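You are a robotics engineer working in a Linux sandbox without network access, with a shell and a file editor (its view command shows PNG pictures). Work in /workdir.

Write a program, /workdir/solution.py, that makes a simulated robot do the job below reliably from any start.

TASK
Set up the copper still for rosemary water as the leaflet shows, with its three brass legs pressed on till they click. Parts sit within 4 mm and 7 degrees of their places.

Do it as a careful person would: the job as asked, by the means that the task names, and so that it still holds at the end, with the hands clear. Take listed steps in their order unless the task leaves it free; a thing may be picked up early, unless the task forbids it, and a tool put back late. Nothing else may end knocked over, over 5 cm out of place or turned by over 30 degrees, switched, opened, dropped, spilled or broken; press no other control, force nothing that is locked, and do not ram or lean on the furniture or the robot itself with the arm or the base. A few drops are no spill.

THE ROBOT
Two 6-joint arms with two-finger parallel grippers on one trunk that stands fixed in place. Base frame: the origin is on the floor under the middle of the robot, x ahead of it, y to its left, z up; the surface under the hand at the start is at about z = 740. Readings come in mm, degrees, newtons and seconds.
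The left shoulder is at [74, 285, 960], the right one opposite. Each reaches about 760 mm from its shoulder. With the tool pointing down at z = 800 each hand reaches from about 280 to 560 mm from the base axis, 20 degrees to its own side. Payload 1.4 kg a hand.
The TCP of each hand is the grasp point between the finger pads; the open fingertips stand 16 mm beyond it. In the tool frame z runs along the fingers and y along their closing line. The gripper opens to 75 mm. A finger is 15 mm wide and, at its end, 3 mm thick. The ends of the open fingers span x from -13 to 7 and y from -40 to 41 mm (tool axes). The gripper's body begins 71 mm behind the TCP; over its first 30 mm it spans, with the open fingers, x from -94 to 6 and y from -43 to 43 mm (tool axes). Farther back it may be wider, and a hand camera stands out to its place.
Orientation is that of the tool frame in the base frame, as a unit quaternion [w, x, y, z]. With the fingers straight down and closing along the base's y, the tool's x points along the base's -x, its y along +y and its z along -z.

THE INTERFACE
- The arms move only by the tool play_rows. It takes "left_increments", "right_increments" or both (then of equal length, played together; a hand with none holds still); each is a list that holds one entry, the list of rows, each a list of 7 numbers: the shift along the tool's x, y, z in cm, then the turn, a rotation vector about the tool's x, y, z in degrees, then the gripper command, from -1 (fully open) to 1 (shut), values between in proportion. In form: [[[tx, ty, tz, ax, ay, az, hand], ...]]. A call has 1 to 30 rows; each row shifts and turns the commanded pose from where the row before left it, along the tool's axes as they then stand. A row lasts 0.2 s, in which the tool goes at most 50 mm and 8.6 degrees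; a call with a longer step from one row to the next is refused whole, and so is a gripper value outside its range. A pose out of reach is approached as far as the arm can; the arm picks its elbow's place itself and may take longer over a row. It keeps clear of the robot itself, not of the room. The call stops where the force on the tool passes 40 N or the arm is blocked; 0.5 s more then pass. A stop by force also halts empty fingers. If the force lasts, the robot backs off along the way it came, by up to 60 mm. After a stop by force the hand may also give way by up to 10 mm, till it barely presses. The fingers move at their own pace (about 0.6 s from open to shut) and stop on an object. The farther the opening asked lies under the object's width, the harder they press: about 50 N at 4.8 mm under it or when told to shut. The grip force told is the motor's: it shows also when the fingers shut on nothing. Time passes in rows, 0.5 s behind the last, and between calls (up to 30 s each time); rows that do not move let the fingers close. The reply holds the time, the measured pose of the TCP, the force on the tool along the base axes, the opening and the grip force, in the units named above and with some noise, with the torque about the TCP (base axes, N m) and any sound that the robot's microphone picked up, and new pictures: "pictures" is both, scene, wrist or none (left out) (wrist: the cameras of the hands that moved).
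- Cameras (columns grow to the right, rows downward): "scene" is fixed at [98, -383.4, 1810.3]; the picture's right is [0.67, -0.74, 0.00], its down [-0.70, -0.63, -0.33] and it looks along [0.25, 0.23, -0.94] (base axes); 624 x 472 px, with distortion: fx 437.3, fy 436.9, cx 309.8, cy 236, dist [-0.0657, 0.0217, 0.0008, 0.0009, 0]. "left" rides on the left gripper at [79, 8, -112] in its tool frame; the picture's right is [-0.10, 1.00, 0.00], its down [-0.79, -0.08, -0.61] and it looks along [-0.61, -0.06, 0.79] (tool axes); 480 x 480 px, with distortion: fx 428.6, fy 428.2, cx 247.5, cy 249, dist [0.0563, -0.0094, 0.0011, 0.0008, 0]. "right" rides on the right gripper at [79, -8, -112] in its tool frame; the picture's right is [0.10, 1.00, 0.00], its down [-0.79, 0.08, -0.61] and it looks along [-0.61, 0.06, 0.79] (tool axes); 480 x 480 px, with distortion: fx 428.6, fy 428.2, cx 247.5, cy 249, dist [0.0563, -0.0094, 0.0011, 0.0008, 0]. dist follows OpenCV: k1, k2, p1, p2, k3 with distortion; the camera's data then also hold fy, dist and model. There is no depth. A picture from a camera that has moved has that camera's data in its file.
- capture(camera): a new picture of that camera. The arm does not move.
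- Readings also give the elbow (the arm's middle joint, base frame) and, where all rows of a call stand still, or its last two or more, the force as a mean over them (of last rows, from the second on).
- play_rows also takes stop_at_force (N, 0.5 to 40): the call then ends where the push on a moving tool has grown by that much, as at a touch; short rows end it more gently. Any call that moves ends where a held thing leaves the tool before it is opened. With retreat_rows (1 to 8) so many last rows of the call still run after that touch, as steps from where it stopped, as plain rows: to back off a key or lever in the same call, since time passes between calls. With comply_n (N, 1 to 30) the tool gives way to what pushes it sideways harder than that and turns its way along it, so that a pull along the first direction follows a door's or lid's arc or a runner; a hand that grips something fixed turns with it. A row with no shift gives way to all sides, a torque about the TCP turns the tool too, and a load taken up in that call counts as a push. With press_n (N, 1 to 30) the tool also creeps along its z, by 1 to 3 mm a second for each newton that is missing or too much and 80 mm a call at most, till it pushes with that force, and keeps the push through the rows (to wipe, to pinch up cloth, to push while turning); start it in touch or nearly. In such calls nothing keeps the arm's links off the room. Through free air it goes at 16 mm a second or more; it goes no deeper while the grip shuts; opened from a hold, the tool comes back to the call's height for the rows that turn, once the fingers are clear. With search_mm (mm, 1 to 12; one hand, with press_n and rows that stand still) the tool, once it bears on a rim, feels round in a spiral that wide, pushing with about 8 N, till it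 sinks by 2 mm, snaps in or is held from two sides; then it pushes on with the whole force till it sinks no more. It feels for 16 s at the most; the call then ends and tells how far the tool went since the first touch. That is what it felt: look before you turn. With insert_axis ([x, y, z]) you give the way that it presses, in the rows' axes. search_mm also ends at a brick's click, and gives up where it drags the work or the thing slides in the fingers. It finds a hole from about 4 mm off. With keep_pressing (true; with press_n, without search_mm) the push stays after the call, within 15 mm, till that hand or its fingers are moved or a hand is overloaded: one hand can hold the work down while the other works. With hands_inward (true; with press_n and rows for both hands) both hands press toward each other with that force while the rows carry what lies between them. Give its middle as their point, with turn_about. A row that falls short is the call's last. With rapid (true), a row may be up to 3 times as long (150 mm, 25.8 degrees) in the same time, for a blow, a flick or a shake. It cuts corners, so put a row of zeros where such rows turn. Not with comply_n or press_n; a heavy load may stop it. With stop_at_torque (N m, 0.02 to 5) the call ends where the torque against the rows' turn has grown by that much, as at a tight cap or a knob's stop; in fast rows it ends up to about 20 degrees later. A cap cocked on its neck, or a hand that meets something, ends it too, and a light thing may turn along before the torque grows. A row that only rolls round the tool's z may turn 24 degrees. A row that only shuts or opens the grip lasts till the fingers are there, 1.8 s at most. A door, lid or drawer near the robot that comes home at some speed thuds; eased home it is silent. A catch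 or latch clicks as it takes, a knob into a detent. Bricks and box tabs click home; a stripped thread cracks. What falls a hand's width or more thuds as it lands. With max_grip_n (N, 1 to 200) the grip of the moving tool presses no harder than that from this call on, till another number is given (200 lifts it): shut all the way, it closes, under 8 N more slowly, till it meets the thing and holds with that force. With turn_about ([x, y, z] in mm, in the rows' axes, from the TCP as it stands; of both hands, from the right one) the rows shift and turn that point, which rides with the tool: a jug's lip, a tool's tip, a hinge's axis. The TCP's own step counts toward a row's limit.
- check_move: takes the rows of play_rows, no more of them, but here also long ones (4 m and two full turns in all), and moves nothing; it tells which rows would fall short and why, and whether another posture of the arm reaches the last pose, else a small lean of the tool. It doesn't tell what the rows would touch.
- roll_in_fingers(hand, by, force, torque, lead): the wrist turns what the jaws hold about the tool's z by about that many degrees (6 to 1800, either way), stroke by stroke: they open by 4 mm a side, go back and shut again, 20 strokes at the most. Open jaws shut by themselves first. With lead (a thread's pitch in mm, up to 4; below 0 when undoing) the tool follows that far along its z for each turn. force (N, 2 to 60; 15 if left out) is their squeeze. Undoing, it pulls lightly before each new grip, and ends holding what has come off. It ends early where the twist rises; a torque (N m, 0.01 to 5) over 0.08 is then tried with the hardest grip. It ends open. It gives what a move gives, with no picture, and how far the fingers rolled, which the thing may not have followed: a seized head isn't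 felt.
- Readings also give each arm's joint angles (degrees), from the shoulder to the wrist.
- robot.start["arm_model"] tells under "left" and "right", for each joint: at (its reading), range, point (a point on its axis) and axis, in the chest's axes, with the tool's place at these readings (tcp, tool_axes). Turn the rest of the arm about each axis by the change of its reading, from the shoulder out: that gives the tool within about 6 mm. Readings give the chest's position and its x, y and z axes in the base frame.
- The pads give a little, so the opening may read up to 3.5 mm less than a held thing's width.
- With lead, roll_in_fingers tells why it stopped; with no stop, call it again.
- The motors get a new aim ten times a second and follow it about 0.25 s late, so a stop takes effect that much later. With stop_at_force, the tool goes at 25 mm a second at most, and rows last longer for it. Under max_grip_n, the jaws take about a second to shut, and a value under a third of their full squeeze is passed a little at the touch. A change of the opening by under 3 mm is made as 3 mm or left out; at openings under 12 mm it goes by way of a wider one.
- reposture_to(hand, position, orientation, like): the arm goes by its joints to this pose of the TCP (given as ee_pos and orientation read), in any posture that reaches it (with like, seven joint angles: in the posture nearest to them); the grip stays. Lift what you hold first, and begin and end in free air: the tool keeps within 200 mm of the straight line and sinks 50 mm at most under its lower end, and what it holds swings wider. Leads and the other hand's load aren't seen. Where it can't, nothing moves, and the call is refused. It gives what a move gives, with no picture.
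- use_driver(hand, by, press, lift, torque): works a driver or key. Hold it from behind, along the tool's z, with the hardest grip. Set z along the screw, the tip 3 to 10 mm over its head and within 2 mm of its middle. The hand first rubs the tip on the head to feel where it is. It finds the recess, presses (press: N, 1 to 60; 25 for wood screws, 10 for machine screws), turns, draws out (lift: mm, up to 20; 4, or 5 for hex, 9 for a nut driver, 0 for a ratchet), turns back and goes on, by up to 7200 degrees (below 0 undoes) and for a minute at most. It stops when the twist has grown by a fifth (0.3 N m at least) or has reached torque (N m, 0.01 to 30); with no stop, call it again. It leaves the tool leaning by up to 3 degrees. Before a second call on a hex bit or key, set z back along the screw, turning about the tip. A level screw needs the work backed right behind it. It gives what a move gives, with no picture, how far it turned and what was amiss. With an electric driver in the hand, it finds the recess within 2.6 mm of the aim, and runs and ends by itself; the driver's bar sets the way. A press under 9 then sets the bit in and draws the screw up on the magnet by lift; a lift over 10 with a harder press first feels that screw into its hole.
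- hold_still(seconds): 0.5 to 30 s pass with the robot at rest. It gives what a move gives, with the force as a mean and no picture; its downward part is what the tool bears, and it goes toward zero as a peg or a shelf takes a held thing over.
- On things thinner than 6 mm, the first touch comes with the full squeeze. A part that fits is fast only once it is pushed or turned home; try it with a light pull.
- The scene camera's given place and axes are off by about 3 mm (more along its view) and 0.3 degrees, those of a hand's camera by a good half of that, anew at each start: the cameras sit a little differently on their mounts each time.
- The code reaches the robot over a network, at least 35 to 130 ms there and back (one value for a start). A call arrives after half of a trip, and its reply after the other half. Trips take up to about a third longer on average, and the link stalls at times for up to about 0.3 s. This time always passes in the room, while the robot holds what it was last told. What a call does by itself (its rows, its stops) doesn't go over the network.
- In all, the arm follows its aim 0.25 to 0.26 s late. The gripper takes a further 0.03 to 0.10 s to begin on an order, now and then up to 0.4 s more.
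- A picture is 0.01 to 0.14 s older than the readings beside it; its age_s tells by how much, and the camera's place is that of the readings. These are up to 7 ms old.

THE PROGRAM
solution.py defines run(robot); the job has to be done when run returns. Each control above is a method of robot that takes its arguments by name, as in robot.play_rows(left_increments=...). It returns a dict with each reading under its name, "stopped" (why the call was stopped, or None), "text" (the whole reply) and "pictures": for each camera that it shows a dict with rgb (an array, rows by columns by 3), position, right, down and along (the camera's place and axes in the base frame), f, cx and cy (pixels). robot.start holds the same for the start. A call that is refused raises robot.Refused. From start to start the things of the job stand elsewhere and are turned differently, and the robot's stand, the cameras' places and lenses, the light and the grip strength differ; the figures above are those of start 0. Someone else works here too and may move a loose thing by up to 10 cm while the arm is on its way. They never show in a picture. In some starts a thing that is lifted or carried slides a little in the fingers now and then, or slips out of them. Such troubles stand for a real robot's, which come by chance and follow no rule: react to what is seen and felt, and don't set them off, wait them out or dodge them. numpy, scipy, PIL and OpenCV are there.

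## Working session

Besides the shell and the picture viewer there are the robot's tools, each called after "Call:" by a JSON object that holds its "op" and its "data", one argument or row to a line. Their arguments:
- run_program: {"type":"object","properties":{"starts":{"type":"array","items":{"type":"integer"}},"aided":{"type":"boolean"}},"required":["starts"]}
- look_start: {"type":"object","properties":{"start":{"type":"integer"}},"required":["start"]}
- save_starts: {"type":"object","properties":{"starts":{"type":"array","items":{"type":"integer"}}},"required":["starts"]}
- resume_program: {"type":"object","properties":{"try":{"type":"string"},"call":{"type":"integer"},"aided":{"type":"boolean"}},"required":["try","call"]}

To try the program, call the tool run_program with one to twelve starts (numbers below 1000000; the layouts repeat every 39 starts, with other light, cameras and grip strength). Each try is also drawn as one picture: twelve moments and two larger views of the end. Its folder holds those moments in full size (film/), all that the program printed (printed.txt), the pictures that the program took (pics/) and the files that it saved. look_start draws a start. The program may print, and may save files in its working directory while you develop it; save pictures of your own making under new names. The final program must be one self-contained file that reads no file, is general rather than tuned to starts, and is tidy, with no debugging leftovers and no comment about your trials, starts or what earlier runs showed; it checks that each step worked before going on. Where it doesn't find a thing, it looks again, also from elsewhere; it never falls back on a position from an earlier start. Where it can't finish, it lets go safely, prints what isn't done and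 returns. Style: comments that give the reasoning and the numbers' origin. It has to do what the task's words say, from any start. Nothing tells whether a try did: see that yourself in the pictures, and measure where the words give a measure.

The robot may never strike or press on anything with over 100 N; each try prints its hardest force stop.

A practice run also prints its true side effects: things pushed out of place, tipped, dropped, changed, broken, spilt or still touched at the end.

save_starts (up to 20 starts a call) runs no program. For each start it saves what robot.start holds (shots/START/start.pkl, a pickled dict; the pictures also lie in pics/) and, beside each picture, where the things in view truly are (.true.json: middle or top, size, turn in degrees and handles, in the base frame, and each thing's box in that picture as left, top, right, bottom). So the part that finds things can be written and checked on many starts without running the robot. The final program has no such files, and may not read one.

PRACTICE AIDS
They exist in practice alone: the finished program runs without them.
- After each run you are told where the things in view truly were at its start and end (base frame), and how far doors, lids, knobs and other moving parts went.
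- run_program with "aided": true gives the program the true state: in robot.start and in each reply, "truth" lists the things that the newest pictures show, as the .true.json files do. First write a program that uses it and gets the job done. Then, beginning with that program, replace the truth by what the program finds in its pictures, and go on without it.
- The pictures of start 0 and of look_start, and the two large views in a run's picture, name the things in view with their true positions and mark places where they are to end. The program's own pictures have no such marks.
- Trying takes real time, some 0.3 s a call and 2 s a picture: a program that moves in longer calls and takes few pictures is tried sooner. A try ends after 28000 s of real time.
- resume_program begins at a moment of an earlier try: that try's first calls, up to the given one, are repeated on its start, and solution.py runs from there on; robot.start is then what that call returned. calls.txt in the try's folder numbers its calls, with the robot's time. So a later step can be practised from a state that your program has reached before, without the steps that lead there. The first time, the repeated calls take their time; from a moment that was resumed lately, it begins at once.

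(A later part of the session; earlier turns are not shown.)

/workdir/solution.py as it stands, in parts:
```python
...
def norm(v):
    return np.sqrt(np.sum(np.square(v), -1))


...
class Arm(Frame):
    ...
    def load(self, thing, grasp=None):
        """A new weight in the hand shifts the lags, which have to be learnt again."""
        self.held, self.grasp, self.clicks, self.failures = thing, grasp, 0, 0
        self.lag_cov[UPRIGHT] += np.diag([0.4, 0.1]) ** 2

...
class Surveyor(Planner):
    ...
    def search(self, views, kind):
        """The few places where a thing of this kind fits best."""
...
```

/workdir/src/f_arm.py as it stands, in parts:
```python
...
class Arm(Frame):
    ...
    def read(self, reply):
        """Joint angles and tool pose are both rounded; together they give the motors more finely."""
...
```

View /workdir/v/o.png

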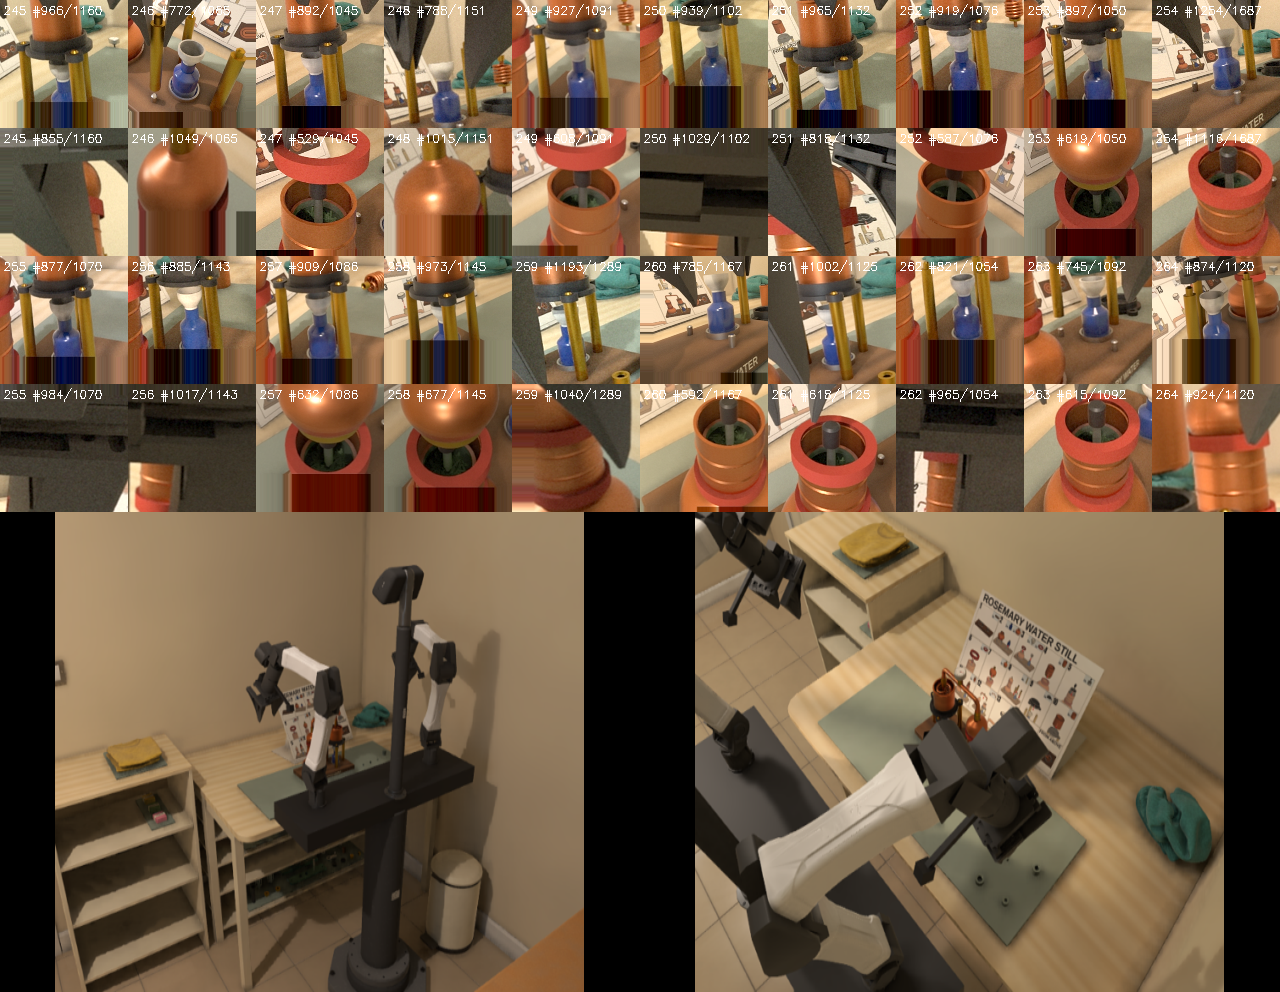

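Call:
{"op": "run_program", "data": {
  "starts": [265,266,267,268,269,270,271,272,273,274],
  "aided": false
}}

```text
start 265: the program ran to its end; ended at 2231 s after 1161 calls; force stops 0; side effects: none; picture: runs/047_start265/film.png
truly, at the start (base frame, mm): still plinth middle [443.0, -140.0, 764.0], turned -90.0 degrees; copper boiler middle [503.0, 82.0, 783.0], turned -90.0 degrees; red seal middle [360.0, 104.0, 753.0], turned 132.0 degrees; copper column middle [574.0, 338.0, 765.0], turned -15.0 degrees; herb basket middle [279.0, 91.0, 780.0], turned 90.0 degrees; red seal middle [304.0, 275.0, 751.0], turned 97.0 degrees; copper dome middle [393.0, 289.0, 771.0], turned 69.0 degrees; blue bottle middle [327.0, -350.0, 775.0], turned -54.0 degrees; drip cone middle [357.0, -568.0, 756.0], turned 102.0 degrees; cooler cradle middle [500.0, -372.0, 756.0], turned -90.0 degrees; copper cooler middle [483.0, -565.0, 774.0], turned 5.0 degrees; copper coil middle [565.0, -474.0, 795.0], turned -111.0 degrees; arched pipe middle [303.0, -140.0, 785.0], turned -90.0 degrees; dial thermometer middle [265.0, -561.0, 755.0], turned -4.0 degrees; brass leg middle [383.0, -330.0, 798.0], turned -90.0 degrees; brass leg middle [383.0, -376.0, 798.0], turned -90.0 degrees
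truly, at the end (base frame, mm): still plinth middle [443.0, -140.0, 764.0], turned -90.0 degrees; copper boiler middle [444.0, -73.0, 803.0], turned -109.0 degrees; red seal middle [444.0, -73.0, 835.0], turned 130.0 degrees; copper column middle [443.0, -74.0, 860.0], turned -139.0 degrees; red seal middle [444.0, -73.0, 888.0], turned 42.0 degrees; copper dome middle [444.0, -73.0, 913.0], turned 25.0 degrees; cooler cradle middle [443.0, -213.0, 869.0], turned -90.0 degrees; copper cooler middle [443.0, -206.0, 895.0], turned 64.0 degrees; copper coil middle [442.0, -207.0, 898.0], turned -86.0 degrees; arched pipe middle [444.0, -139.0, 967.0], turned -90.0 degrees; dial thermometer middle [443.0, -139.0, 1002.0], turned -26.0 degrees; brass leg middle [443.0, -252.0, 819.0], turned -64.0 degrees; brass leg middle [403.0, -183.0, 819.0], turned -47.0 degrees; still kit board middle [408.0, -140.0, 754.0], turned -90.0 degrees
boiler: the right arm stopped: stopped in row 9 (right hand): the held thing left the tool; the commanded pose is now the measured one
column: the fingers do not get round the column
thermometer: the thermometer is not where it was
The still is set up.

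start 266: the program ran to its end; ended at 2039 s after 1033 calls; force stops 0; side effects: none; picture: runs/047_start266/film.png
truly, at the start (base frame, mm): still plinth middle [458.0, -31.0, 764.0], turned 86.0 degrees; copper boiler middle [553.0, 182.0, 783.0], turned -90.0 degrees; red seal middle [438.0, 185.0, 753.0], turned -90.0 degrees; copper column middle [580.0, 279.0, 779.0], turned -62.0 degrees; herb basket middle [346.0, 192.0, 780.0], turned -90.0 degrees; red seal middle [390.0, 270.0, 753.0], turned -52.0 degrees; blue bottle middle [301.0, -53.0, 775.0], turned 145.0 degrees; drip cone middle [290.0, -400.0, 756.0], turned -71.0 degrees; cooler cradle middle [526.0, -287.0, 756.0], turned -97.0 degrees; copper cooler middle [547.0, -475.0, 770.0], turned 170.0 degrees; copper coil middle [361.0, -365.0, 795.0], turned 71.0 degrees; arched pipe middle [353.0, -40.0, 785.0], turned -90.0 degrees; dial thermometer middle [388.0, -458.0, 755.0], turned -126.0 degrees; brass leg middle [433.0, -230.0, 798.0], turned -90.0 degrees; brass leg middle [433.0, -276.0, 798.0], turned -90.0 degrees; brass leg middle [433.0, -322.0, 798.0], turned -90.0 degrees
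truly, at the end (base frame, mm): still plinth middle [458.0, -31.0, 764.0], turned 86.0 degrees; copper boiler middle [455.0, -99.0, 803.0], turned -116.0 degrees; red seal middle [455.0, -99.0, 835.0], turned -124.0 degrees; copper column middle [455.0, -99.0, 860.0], turned -111.0 degrees; red seal middle [455.0, -99.0, 888.0], turned -84.0 degrees; copper dome middle [455.0, -100.0, 913.0], turned 4.0 degrees; cooler cradle middle [469.0, 31.0, 869.0], turned -35.0 degrees; copper cooler middle [463.0, 37.0, 895.0], turned -126.0 degrees; copper coil middle [464.0, 36.0, 898.0], turned 136.0 degrees; arched pipe middle [459.0, -32.0, 967.0], turned -94.0 degrees; dial thermometer middle [459.0, -32.0, 1002.0], turned -68.0 degrees; brass leg middle [421.0, 15.0, 819.0], turned -47.0 degrees; brass leg middle [501.0, 9.0, 819.0], turned -60.0 degrees
The still is set up.

start 267: the program ran to its end; ended at 2218 s after 1101 calls; force stops 0; side effects: none; picture: runs/047_start267/film.png
truly, at the start (base frame, mm): still plinth middle [425.0, -82.0, 764.0], turned -109.0 degrees; copper boiler middle [453.0, 132.0, 783.0], turned -90.0 degrees; red seal middle [338.0, 135.0, 753.0], turned -90.0 degrees; copper column middle [490.0, 393.0, 765.0], turned 180.0 degrees; herb basket middle [228.0, 144.0, 780.0], turned 176.0 degrees; red seal middle [210.0, 292.0, 752.0], turned 118.0 degrees; copper dome middle [363.0, 245.0, 779.0], turned -90.0 degrees; blue bottle middle [200.0, -101.0, 775.0], turned -21.0 degrees; drip cone middle [275.0, -500.0, 756.0], turned 56.0 degrees; cooler cradle middle [450.0, -322.0, 756.0], turned -90.0 degrees; copper cooler middle [512.0, -439.0, 778.0], turned 13.0 degrees; copper coil middle [380.0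, -471.0, 795.0], turned -128.0 degrees; arched pipe middle [253.0, -90.0, 785.0], turned -90.0 degrees; dial thermometer middle [210.0, -381.0, 763.0], turned -114.0 degrees; brass leg middle [333.0, -280.0, 798.0], turned -90.0 degrees; brass leg middle [333.0, -326.0, 798.0], turned -90.0 degrees
truly, at the end (base frame, mm): still plinth middle [425.0, -82.0, 764.0], turned -109.0 degrees; copper boiler middle [449.0, -19.0, 803.0], turned -109.0 degrees; red seal middle [449.0, -18.0, 835.0], turned -99.0 degrees; copper column middle [449.0, -19.0, 860.0], turned 127.0 degrees; red seal middle [450.0, -19.0, 888.0], turned 165.0 degrees; copper dome middle [450.0, -19.0, 913.0], turned -122.0 degrees; cooler cradle middle [402.0, -151.0, 869.0], turned -109.0 degrees; copper cooler middle [404.0, -143.0, 895.0], turned 55.0 degrees; copper coil middle [404.0, -143.0, 898.0], turned -63.0 degrees; arched pipe middle [427.0, -81.0, 967.0], turned -110.0 degrees; dial thermometer middle [427.0, -81.0, 1002.0], turned -170.0 degrees; brass leg middle [388.0, -188.0, 819.0], turned -86.0 degrees; brass leg middle [373.0, -110.0, 819.0], turned -40.0 degrees; still kit board middle [358.0, -90.0, 754.0], turned -90.0 degrees
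The still is set up.

start 268: the program ran to its end; ended at 1964 s after 990 calls; force stops 0; side effects: none; picture: runs/047_start268/film.png
truly, at the start (base frame, mm): still plinth middle [481.0, 58.0, 764.0], turned -82.0 degrees; copper boiler middle [503.0, 282.0, 783.0], turned -90.0 degrees; red seal middle [388.0, 285.0, 753.0], turned -90.0 degrees; copper column middle [388.0, 526.0, 765.0], turned 2.0 degrees; herb basket middle [296.0, 292.0, 780.0], turned -90.0 degrees; red seal middle [295.0, 366.0, 753.0], turned -29.0 degrees; copper dome middle [539.0, 490.0, 771.0], turned -54.0 degrees; blue bottle middle [251.0, -135.0, 775.0], turned -146.0 degrees; drip cone middle [426.0, -369.0, 756.0], turned 142.0 degrees; cooler cradle middle [500.0, -172.0, 756.0], turned -90.0 degrees; copper cooler middle [548.0, -293.0, 778.0], turned -155.0 degrees; copper coil middle [240.0, -208.0, 787.0], turned 113.0 degrees; arched pipe middle [303.0, 60.0, 785.0], turned -90.0 degrees; dial thermometer middle [351.0, -370.0, 755.0], turned 25.0 degrees; brass leg middle [383.0, -130.0, 798.0], turned -90.0 degrees; brass leg middle [383.0, -176.0, 798.0], turned -90.0 degrees
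truly, at the end (base frame, mm): still plinth middle [481.0, 58.0, 764.0], turned -82.0 degrees; copper boiler middle [473.0, 125.0, 803.0], turned -111.0 degrees; red seal middle [473.0, 125.0, 835.0], turned -96.0 degrees; copper column middle [474.0, 125.0, 860.0], turned -178.0 degrees; red seal middle [473.0, 124.0, 888.0], turned -112.0 degrees; copper dome middle [473.0, 124.0, 913.0], turned -100.0 degrees; cooler cradle middle [491.0, -15.0, 869.0], turned -82.0 degrees; copper cooler middle [490.0, -7.0, 895.0], turned -117.0 degrees; copper coil middle [490.0, -7.0, 898.0], turned 174.0 degrees; arched pipe middle [482.0, 58.0, 967.0], turned -83.0 degrees; dial thermometer middle [481.0, 58.0, 1002.0], turned 119.0 degrees; brass leg middle [496.0, -53.0, 819.0], turned -91.0 degrees; brass leg middle [447.0, 10.0, 819.0], turned -62.0 degrees
The still is set up.

start 269: the program ran to its end; ended at 1981 s after 1011 calls; force stops 0; side effects: none; picture: runs/047_start269/film.png
truly, at the start (base frame, mm): still plinth middle [435.0, 70.0, 764.0], turned -86.0 degrees; copper boiler middle [453.0, 282.0, 783.0], turned -90.0 degrees; red seal middle [338.0, 285.0, 753.0], turned -90.0 degrees; copper column middle [310.0, 484.0, 771.0], turned 43.0 degrees; herb basket middle [264.0, 324.0, 780.0], turned -47.0 degrees; red seal middle [268.0, 395.0, 753.0], turned -90.0 degrees; copper dome middle [419.0, 479.0, 775.0], turned 108.0 degrees; blue bottle middle [206.0, -6.0, 775.0], turned 143.0 degrees; drip cone middle [302.0, -220.0, 759.0], turned 136.0 degrees; cooler cradle middle [450.0, -172.0, 756.0], turned -90.0 degrees; copper cooler middle [500.0, -372.0, 770.0], turned 179.0 degrees; copper coil middle [301.0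, -293.0, 769.0], turned 172.0 degrees; arched pipe middle [253.0, 60.0, 785.0], turned -90.0 degrees; dial thermometer middle [422.0, -340.0, 753.0], turned -24.0 degrees; brass leg middle [333.0, -130.0, 798.0], turned -90.0 degrees; brass leg middle [333.0, -176.0, 798.0], turned -90.0 degrees
truly, at the end (base frame, mm): still plinth middle [435.0, 70.0, 764.0], turned -86.0 degrees; copper boiler middle [430.0, 138.0, 803.0], turned -123.0 degrees; red seal middle [431.0, 137.0, 835.0], turned -101.0 degrees; copper column middle [430.0, 138.0, 860.0], turned -19.0 degrees; red seal middle [430.0, 138.0, 888.0], turned 171.0 degrees; copper dome middle [430.0, 138.0, 913.0], turned 41.0 degrees; blue bottle middle [441.0, 4.0, 795.0], turned 99.0 degrees; cooler cradle middle [441.0, -2.0, 869.0], turned -86.0 degrees; copper cooler middle [440.0, 6.0, 895.0], turned -127.0 degrees; copper coil middle [441.0, 6.0, 898.0], turned 171.0 degrees; arched pipe middle [435.0, 72.0, 967.0], turned -85.0 degrees; dial thermometer middle [435.0, 72.0, 1002.0], turned -74.0 degrees; brass leg middle [444.0, -42.0, 819.0], turned -79.0 degrees; brass leg middle [399.0, 24.0, 819.0], turned -60.0 degrees
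The still is set up.

start 270: the program ran to its end; ended at 2270 s after 1122 calls; force stops 0; side effects: none; picture: runs/047_start270/film.png
truly, at the start (base frame, mm): still plinth middle [393.0, -90.0, 764.0], turned -90.0 degrees; copper boiler middle [453.0, 132.0, 783.0], turned -90.0 degrees; red seal middle [317.0, 161.0, 753.0], turned 163.0 degrees; copper column middle [599.0, 260.0, 765.0], turned -88.0 degrees; herb basket middle [235.0, 159.0, 780.0], turned 141.0 degrees; red seal middle [379.0, 345.0, 745.0], turned -84.0 degrees; copper dome middle [242.0, 420.0, 764.0], turned -117.0 degrees; blue bottle middle [222.0, 31.0, 775.0], turned 93.0 degrees; drip cone middle [527.0, -466.0, 756.0], turned -66.0 degrees; cooler cradle middle [450.0, -322.0, 756.0], turned -90.0 degrees; copper cooler middle [457.0, -470.0, 778.0], turned 82.0 degrees; copper coil middle [362.0, -518.0, 787.0], turned 101.0 degrees; arched pipe middle [253.0, -90.0, 785.0], turned -90.0 degrees; dial thermometer middle [306.0, -455.0, 763.0], turned -123.0 degrees; brass leg middle [333.0, -280.0, 798.0], turned -90.0 degrees; brass leg middle [333.0, -326.0, 798.0], turned -90.0 degrees
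truly, at the end (base frame, mm): still plinth middle [393.0, -90.0, 764.0], turned -90.0 degrees; copper boiler middle [394.0, -23.0, 803.0], turned -106.0 degrees; red seal middle [394.0, -22.0, 835.0], turned 154.0 degrees; copper column middle [394.0, -23.0, 860.0], turned -36.0 degrees; red seal middle [395.0, -23.0, 888.0], turned -146.0 degrees; copper dome middle [395.0, -24.0, 913.0], turned -107.0 degrees; blue bottle middle [393.0, -156.0, 795.0], turned 77.0 degrees; cooler cradle middle [392.0, -163.0, 869.0], turned -90.0 degrees; copper cooler middle [392.0, -155.0, 895.0], turned 144.0 degrees; copper coil middle [392.0, -155.0, 898.0], turned 161.0 degrees; arched pipe middle [394.0, -90.0, 967.0], turned -91.0 degrees; dial thermometer middle [393.0, -89.0, 1002.0], turned -55.0 degrees; brass leg middle [433.0, -133.0, 819.0], turned -45.0 degrees; brass leg middle [353.0, -133.0, 819.0], turned -47.0 degrees; still kit board middle [358.0, -90.0, 754.0], turned -90.0 degrees
dome: the fingers do not get round the dome
dome: the fingers do not get round the dome
The still is set up.

start 271: the program ran to its end; ended at 2127 s after 1131 calls; force stops 0; side effects: none; picture: runs/047_start271/film.png
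truly, at the start (base frame, mm): still plinth middle [606.0, -47.0, 764.0], turned 95.0 degrees; copper boiler middle [603.0, 182.0, 783.0], turned -90.0 degrees; red seal middle [488.0, 185.0, 753.0], turned -90.0 degrees; copper column middle [649.0, 392.0, 771.0], turned -9.0 degrees; herb basket middle [396.0, 192.0, 780.0], turned -90.0 degrees; red seal middle [461.0, 381.0, 750.0], turned 76.0 degrees; copper dome middle [351.0, 299.0, 779.0], turned 170.0 degrees; blue bottle middle [373.0, -202.0, 775.0], turned -108.0 degrees; drip cone middle [359.0, -306.0, 764.0], turned 131.0 degrees; cooler cradle middle [584.0, -272.0, 756.0], turned 112.0 degrees; copper cooler middle [661.0, -471.0, 774.0], turned 128.0 degrees; copper coil middle [531.0, -451.0, 787.0], turned 68.0 degrees; arched pipe middle [403.0, -40.0, 785.0], turned -90.0 degrees; dial thermometer middle [416.0, -436.0, 763.0], turned -101.0 degrees; brass leg middle [483.0, -230.0, 798.0], turned -90.0 degrees; brass leg middle [483.0, -276.0, 798.0], turned -90.0 degrees
truly, at the end (base frame, mm): still plinth middle [607.0, -47.0, 764.0], turned 95.0 degrees; copper boiler middle [613.0, -115.0, 803.0], turned -96.0 degrees; red seal middle [614.0, -115.0, 835.0], turned -136.0 degrees; copper column middle [614.0, -115.0, 860.0], turned -52.0 degrees; red seal middle [614.0, -115.0, 888.0], turned -34.0 degrees; copper dome middle [614.0, -114.0, 913.0], turned 120.0 degrees; blue bottle middle [602.0, 19.0, 795.0], turned -81.0 degrees; cooler cradle middle [600.0, 27.0, 869.0], turned 95.0 degrees; copper cooler middle [600.0, 20.0, 895.0], turned -163.0 degrees; copper coil middle [600.0, 20.0, 898.0], turned 109.0 degrees; arched pipe middle [607.0, -47.0, 967.0], turned -84.0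 degrees; dial thermometer middle [607.0, -47.0, 1002.0], turned -71.0 degrees; brass leg middle [597.0, 65.0, 819.0], turned -78.0 degrees; brass leg middle [563.0, -7.0, 819.0], turned -59.0 degrees
The still is set up.

start 272: the program ran to its end; ended at 2254 s after 1150 calls; force stops 0; side effects: none; picture: runs/047_start272/film.png
truly, at the start (base frame, mm): still plinth middle [430.0, -97.0, 764.0], turned 106.0 degrees; copper boiler middle [503.0, 132.0, 783.0], turned -90.0 degrees; red seal middle [388.0, 135.0, 753.0], turned -90.0 degrees; copper column middle [347.0, 341.0, 771.0], turned -62.0 degrees; herb basket middle [301.0, 159.0, 780.0], turned -131.0 degrees; red seal middle [563.0, 312.0, 750.0], turned 35.0 degrees; copper dome middle [466.0, 331.0, 775.0], turned 7.0 degrees; blue bottle middle [276.0, -309.0, 775.0], turned 68.0 degrees; drip cone middle [482.0, -515.0, 756.0], turned 50.0 degrees; cooler cradle middle [504.0, -338.0, 756.0], turned 166.0 degrees; copper cooler middle [564.0, -456.0, 778.0], turned -108.0 degrees; copper coil middle [336.0, -554.0, 761.0], turned -6.0 degrees; arched pipe middle [303.0, -90.0, 785.0], turned -90.0 degrees; dial thermometer middle [399.0, -413.0, 763.0], turned -32.0 degrees; brass leg middle [383.0, -280.0, 798.0], turned -90.0 degrees; brass leg middle [383.0, -326.0, 798.0], turned -90.0 degrees
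truly, at the end (base frame, mm): still plinth middle [430.0, -97.0, 764.0], turned 106.0 degrees; copper boiler middle [450.0, -163.0, 803.0], turned -121.0 degrees; red seal middle [450.0, -163.0, 835.0], turned -102.0 degrees; copper column middle [451.0, -163.0, 860.0], turned -121.0 degrees; red seal middle [451.0, -163.0, 888.0], turned -23.0 degrees; copper dome middle [451.0, -164.0, 913.0], turned -48.0 degrees; blue bottle middle [411.0, -33.0, 795.0], turned 99.0 degrees; cooler cradle middle [407.0, -39.0, 869.0], turned -134.0 degrees; copper cooler middle [413.0, -34.0, 895.0], turned -59.0 degrees; copper coil middle [414.0, -34.0, 898.0], turned 84.0 degrees; arched pipe middle [433.0, -99.0, 967.0], turned -74.0 degrees; dial thermometer middle [433.0, -98.0, 1002.0], turned 42.0 degrees; brass leg middle [399.0, 10.0, 819.0], turned -55.0 degrees; brass leg middle [380.0, -67.0, 819.0], turned -62.0 degrees
lower seal: the herb basket is not where it was
column: the seal is not where it was
coil: the right arm does not reach
The still is set up.

start 273: the program ran to its end; ended at 2144 s after 1065 calls; force stops 0; side effects: none; picture: runs/047_start273/film.png
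truly, at the start (base frame, mm): still plinth middle [393.0, -140.0, 764.0], turned -90.0 degrees; copper boiler middle [453.0, 82.0, 783.0], turned -90.0 degrees; red seal middle [338.0, 85.0, 753.0], turned -90.0 degrees; copper column middle [458.0, 195.0, 779.0], turned -90.0 degrees; herb basket middle [246.0, 92.0, 780.0], turned -90.0 degrees; copper dome middle [224.0, 246.0, 779.0], turned 71.0 degrees; drip cone middle [250.0, -562.0, 756.0], turned -133.0 degrees; cooler cradle middle [415.0, -347.0, 756.0], turned 98.0 degrees; copper cooler middle [532.0, -441.0, 776.0], turned 40.0 degrees; copper coil middle [321.0, -498.0, 795.0], turned -16.0 degrees; arched pipe middle [253.0, -140.0, 785.0], turned -90.0 degrees; dial thermometer middle [253.0, -437.0, 763.0], turned 12.0 degrees; brass leg middle [333.0, -330.0, 798.0], turned -90.0 degrees; brass leg middle [333.0, -376.0, 798.0], turned -90.0 degrees; brass leg middle [333.0, -422.0, 798.0], turned -90.0 degrees; still kit board middle [358.0, -140.0, 754.0], turned -90.0 degrees
truly, at the end (base frame, mm): still plinth middle [393.0, -140.0, 764.0], turned -90.0 degrees; copper boiler middle [392.0, -71.0, 803.0], turned -105.0 degrees; red seal middle [392.0, -72.0, 835.0], turned -94.0 degrees; copper column middle [392.0, -72.0, 860.0], turned -127.0 degrees; red seal middle [393.0, -73.0, 888.0], turned 120.0 degrees; copper dome middle [393.0, -73.0, 913.0], turned 11.0 degrees; cooler cradle middle [387.0, -202.0, 869.0], turned 150.0 degrees; copper cooler middle [394.0, -205.0, 895.0], turned 55.0 degrees; copper coil middle [394.0, -204.0, 898.0], turned 29.0 degrees; arched pipe middle [394.0, -139.0, 967.0], turned -89.0 degrees; dial thermometer middle [394.0, -138.0, 1002.0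], turned 121.0 degrees; brass leg middle [393.0, -252.0, 819.0], turned -78.0 degrees; brass leg middle [353.0, -183.0, 819.0], turned -47.0 degrees; still kit board middle [358.0, -140.0, 754.0], turned -90.0 degrees
lower seal: the seal is not where it was
herb basket: the right arm stopped: stopped in row 13 (right hand): the held thing left the tool; the commanded pose is now the measured one
The still is set up.

start 274: the program ran to its end; ended at 2194 s after 1120 calls; force stops 0; side effects: none; picture: runs/047_start274/film.png
truly, at the start (base frame, mm): still plinth middle [443.0, -90.0, 764.0], turned -90.0 degrees; copper boiler middle [503.0, 132.0, 783.0], turned -90.0 degrees; red seal middle [388.0, 135.0, 753.0], turned -90.0 degrees; copper column middle [462.0, 390.0, 765.0], turned 8.0 degrees; herb basket middle [296.0, 142.0, 780.0], turned -90.0 degrees; red seal middle [395.0, 343.0, 745.0], turned 118.0 degrees; copper dome middle [335.0, 238.0, 779.0], turned -29.0 degrees; blue bottle middle [257.0, -100.0, 775.0], turned -63.0 degrees; drip cone middle [449.0, -448.0, 764.0], turned -136.0 degrees; cooler cradle middle [491.0, -315.0, 756.0], turned -70.0 degrees; copper cooler middle [273.0, -504.0, 776.0], turned 157.0 degrees; copper coil middle [485.0, -519.0, 787.0], turned 29.0 degrees; arched pipe middle [303.0, -90.0, 785.0], turned -90.0 degrees; dial thermometer middle [358.0, -436.0, 763.0], turned -82.0 degrees; brass leg middle [383.0, -280.0, 798.0], turned -90.0 degrees; brass leg middle [383.0, -326.0, 798.0], turned -90.0 degrees
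truly, at the end (base frame, mm): still plinth middle [443.0, -90.0, 764.0], turned -90.0 degrees; copper boiler middle [443.0, -23.0, 803.0], turned -119.0 degrees; red seal middle [443.0, -23.0, 835.0], turned -97.0 degrees; copper column middle [444.0, -24.0, 860.0], turned -147.0 degrees; red seal middle [443.0, -24.0, 888.0], turned 73.0 degrees; copper dome middle [443.0, -24.0, 913.0], turned -63.0 degrees; blue bottle middle [443.0, -157.0, 795.0], turned -92.0 degrees; cooler cradle middle [443.0, -163.0, 869.0], turned -90.0 degrees; copper cooler middle [442.0, -156.0, 895.0], turned -137.0 degrees; copper coil middle [442.0, -156.0, 898.0], turned 84.0 degrees; arched pipe middle [443.0, -90.0, 967.0], turned -90.0 degrees; dial thermometer middle [443.0, -90.0, 1002.0], turned -22.0 degrees; brass leg middle [443.0, -202.0, 819.0], turned -77.0 degrees; brass leg middle [403.0, -133.0, 819.0], turned -48.0 degrees
column: the seal is not where it was
The still is set up.
```

```bash
cd /workdir && python exp/hid2.py 047 265:443,-140,-90 266:458,-31,86 267:425,-82,-109 268:481,58,-82 269:435,70,-86 270:393,-90,-90 271:606,-47,95 272:430,-97,106 273:393,-140,-90 274:443,-90,-90 && cp v/o.png v/a.png && cat > exp/hid3.py <<'EOF'
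import glob,json,re,numpy as np,cv2
S='''245:393,10,-90 246:393,-90,-90 247:493,-40,-90 248:493,-90,-90 249:493,-40,-90 250:496,-88,-90 251:393,60,-90 252:443,-90,-90 253:443,-40,-90 254:443,-40,-90
255:443,-40,-90 256:393,-90,-90 257:443,10,-90 258:393,-40,-90 259:443,60,-90 260:443,-40,-90 261:443,10,-90 262:493,-140,-90 263:393,-90,-90 264:551,-28,87
265:443,-140,-90 266:458,-31,86 267:425,-82,-109 268:481,58,-82 269:435,70,-86 270:393,-90,-90 271:606,-47,95 272:430,-97,106 273:393,-140,-90 274:443,-90,-90'''.split()
out=[]
for a in S:
    s,p=a.split(':');x,y,yaw=map(float,p.split(','));d=np.array([np.cos(np.radians(yaw)),np.sin(np.radians(yaw)),0]);P=np.array([x,y,890])-68*d
    pics=sorted((int(re.search(r'pics/(\d+)_',f).group(1)),f) for f in glob.glob(f'runs/04[567]_start{s}/pics/*.json') if 'scene' not in f);N=pics[-1][0];best=None
    for n,f in pics:
        if not 450<n<N-380: continue
        j=json.load(open(f));v=P-j['position'];c=np.array([j['right'],j['down'],j['along']])@v;el=np.degrees(np.arcsin(-v[2]/np.linalg.norm(v)))
        if not 100<c[2]<420 or el<25: continue
        u=c[:2]/c[2]*j['f']+[j['cx'],j['cy']];r=45/c[2]*j['f']
        if min(u)<0.5*r or max(u)>480-0.5*r: continue
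        im=cv2.resize(cv2.getRectSubPix(cv2.imread(f[:-4]+'png'),(int(2*r),int(2*r)),(float(u[0]),float(u[1]))),(128,128))[::-1,::-1].copy()
        g=im.astype(float)+3;m=np.zeros((128,128),bool);m[35:100,30:98]=1
        herb=((g[...,1]>1.0*g[...,2])&(g[...,1]>1.25*g[...,0])&m).sum();cu=((g[...,2]>1.5*g[...,1])).mean()
        sc=min(herb,250)*(cu>0.2)+n/50
        if best is None or sc>best[0]: best=(sc,n,im)
    im=(255*(best[2]/np.percentile(best[2],99.5)).clip(0,1)**0.75).astype(np.uint8);cv2.putText(im,f'{s} #{best[1]}',(3,12),0,0.38,(255,255,255),1);out.append(im)
cv2.imwrite('v/o.png',np.vstack([cv2.imread('v/a.png')[:128]]+[np.hstack(out[i:i+10]) for i in range(0,30,10)]));print('ok')
EOF
python exp/hid3.py; grep -hc "left the tool" runs/04[4-7]_start*/printed.txt | paste -sd' '; cat runs/04[4-7]_start*/printed.txt | sed -E 's/^[a-z 0-9]+: //; s/the (boiler|bottle|seal|drip cone|column|herb basket|dome|leg|cradle|cooler|coil|pipe|thermometer)/X/; s/(left|right) (arm|hand)/A/g; s/row [0-9]+//' | sort | uniq -c; cmp solution.py runs/047_start274/solution.py && echo same
```

```text
2 2 0 0 0 0 0 0 0 0 0 0 0 0 0 0 0 0 0 1 0 0 0 0 2 0 0 0 0 0 1 0 0 0 0 0 0 0 1 0
     40 The still is set up.
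      1 X cannot be seated as it is held
      1 X does not go in
     18 X is not where it was
      1 X lies otherwise than it seemed
      2 the A does not reach
      9 the A stopped: stopped in  (A): the held thing left the tool; the commanded pose is now the measured one
      3 the fingers do not get round X
sameTraceback (most recent call last):
  File "/workdir/exp/hid3.py", line 20, in <module>
    im=(255*(best[2]/np.percentile(best[2],99.5)).clip(0,1)**0.75).astype(np.uint8);cv2.putText(im,f'{s} #{best[1]}',(3,12),0,0.38,(255,255,255),1);out.append(im)
             ~~~~^^^
TypeError: 'NoneType' object is not subscriptable
```

View /workdir/v/o.png

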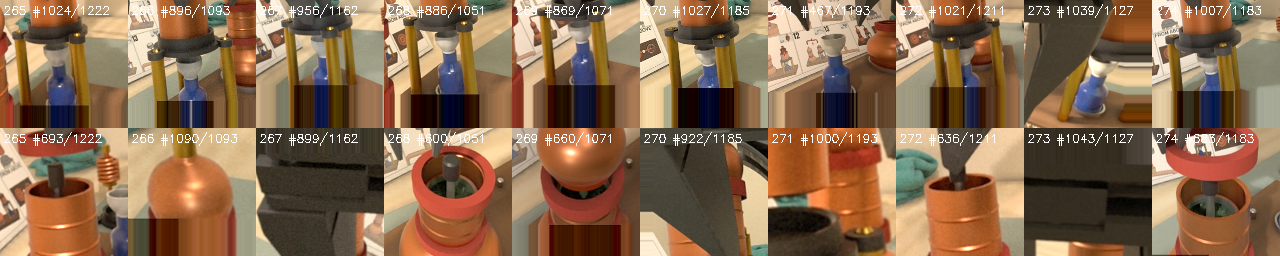

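```bash
cd /workdir && python - <<'EOF'
s=open('exp/hid3.py').read()
s=s.replace(' or el<25','')
s=s.replace("sc=min(herb,250)*(cu>0.2)+n/50","""k=cv2.blur(g.mean(2),(7,11));grey=cv2.blur((g[...,2]<1.45*g[...,1]).astype(float),(7,11));w=k[35:60,54:75];ix=np.unravel_index(w.argmin(),w.shape);yy,xx=ix[0]+35,ix[1]+54
        knob=grey[yy,xx]>0.8 and min(k[yy,xx-18],k[yy,xx+18])>1.3*k[yy,xx] and k[yy-24,xx]>1.3*k[yy,xx] and (g[95:120,45:85,2]>1.4*g[95:120,45:85,1]).mean()>0.7
        sc=min(herb,250)*(cu>0.2)*(el>25)+100*knob+n/50""")
open('exp/hid3.py','w').write(s)
EOF
python exp/hid3.py
```

```text
ok
```

View /workdir/v/o.png

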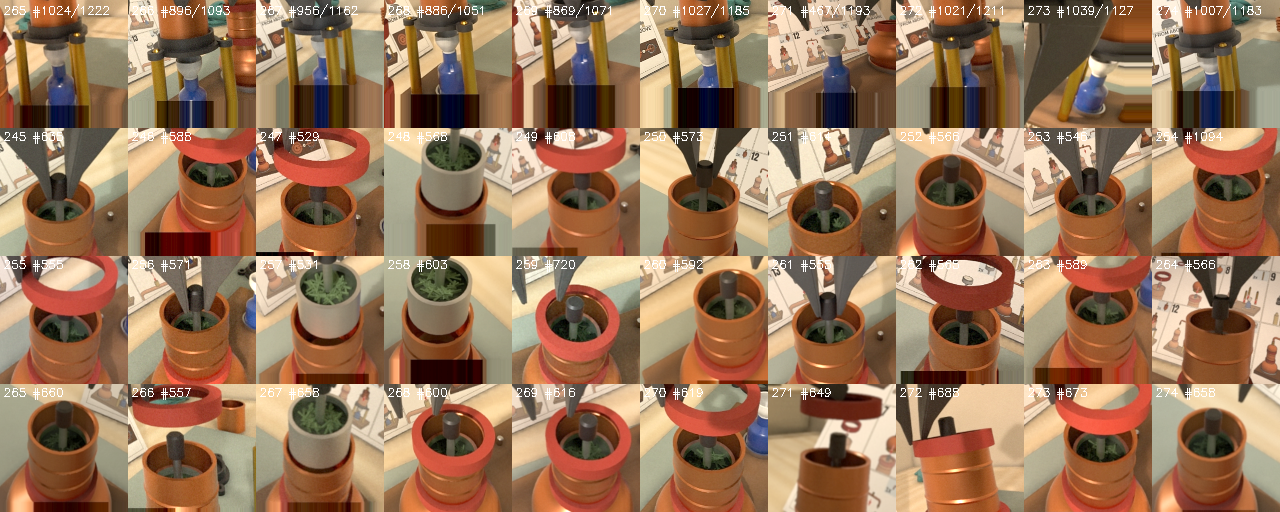

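```bash
cd /workdir && python - <<'EOF'
import glob,json,re,numpy as np,cv2
rows=[]
for run,x,y,yaw,lo in (('045_start248',493,-90,-90,570),('047_start267',425,-82,-109,660)):
    d=np.array([np.cos(np.radians(yaw)),np.sin(np.radians(yaw)),0]);P=np.array([x,y,890])-68*d;out=[]
    for n,f in sorted((int(re.search(r'pics/(\d+)_',f).group(1)),f) for f in glob.glob(f'runs/{run}/pics/*.json') if 'scene' not in f):
        if not lo<n<lo+70: continue
        j=json.load(open(f));v=P-j['position'];c=np.array([j['right'],j['down'],j['along']])@v
        if not 100<c[2]<400: continue
        u=c[:2]/c[2]*j['f']+[j['cx'],j['cy']];r=45/c[2]*j['f']
        if min(u)<0.5*r or max(u)>480-0.5*r: continue
        im=cv2.resize(cv2.getRectSubPix(cv2.imread(f[:-4]+'png'),(int(2*r),int(2*r)),(float(u[0]),float(u[1]))),(140,140))[::-1,::-1].copy()
        cv2.putText(im,run[-3:]+' #%d'%n,(3,14),0,0.4,(255,255,255),1);out.append(im)
    rows.append(np.hstack([out[i] for i in np.linspace(0,len(out)-1,7).astype(int)]))
cv2.imwrite('v/o.png',np.vstack(rows));print('ok')
EOF
cmp solution.py runs/047_start274/solution.py && echo "solution.py is the tested file"; grep -nE "^(import|from) " solution.py; grep -ciE "trace_|pickle|truth|open\(" solution.py
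```

```text
ok
solution.py is the tested file
12:import collections
13:import contextlib
14:import functools
15:import itertools
17:import cv2
18:import numpy as np
19:from scipy.linalg import block_diag
20:from scipy.optimize import lsq_linear
21:from scipy.sparse.csgraph import dijkstra
22:from scipy.spatial import ConvexHull, cKDTree
23:from scipy.spatial.transform import Rotation
0
```

View /workdir/v/o.png

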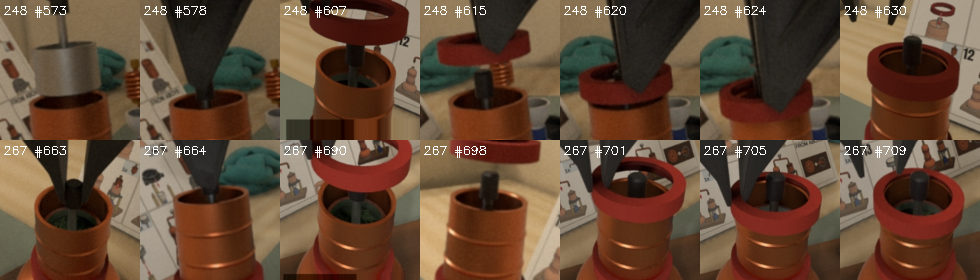

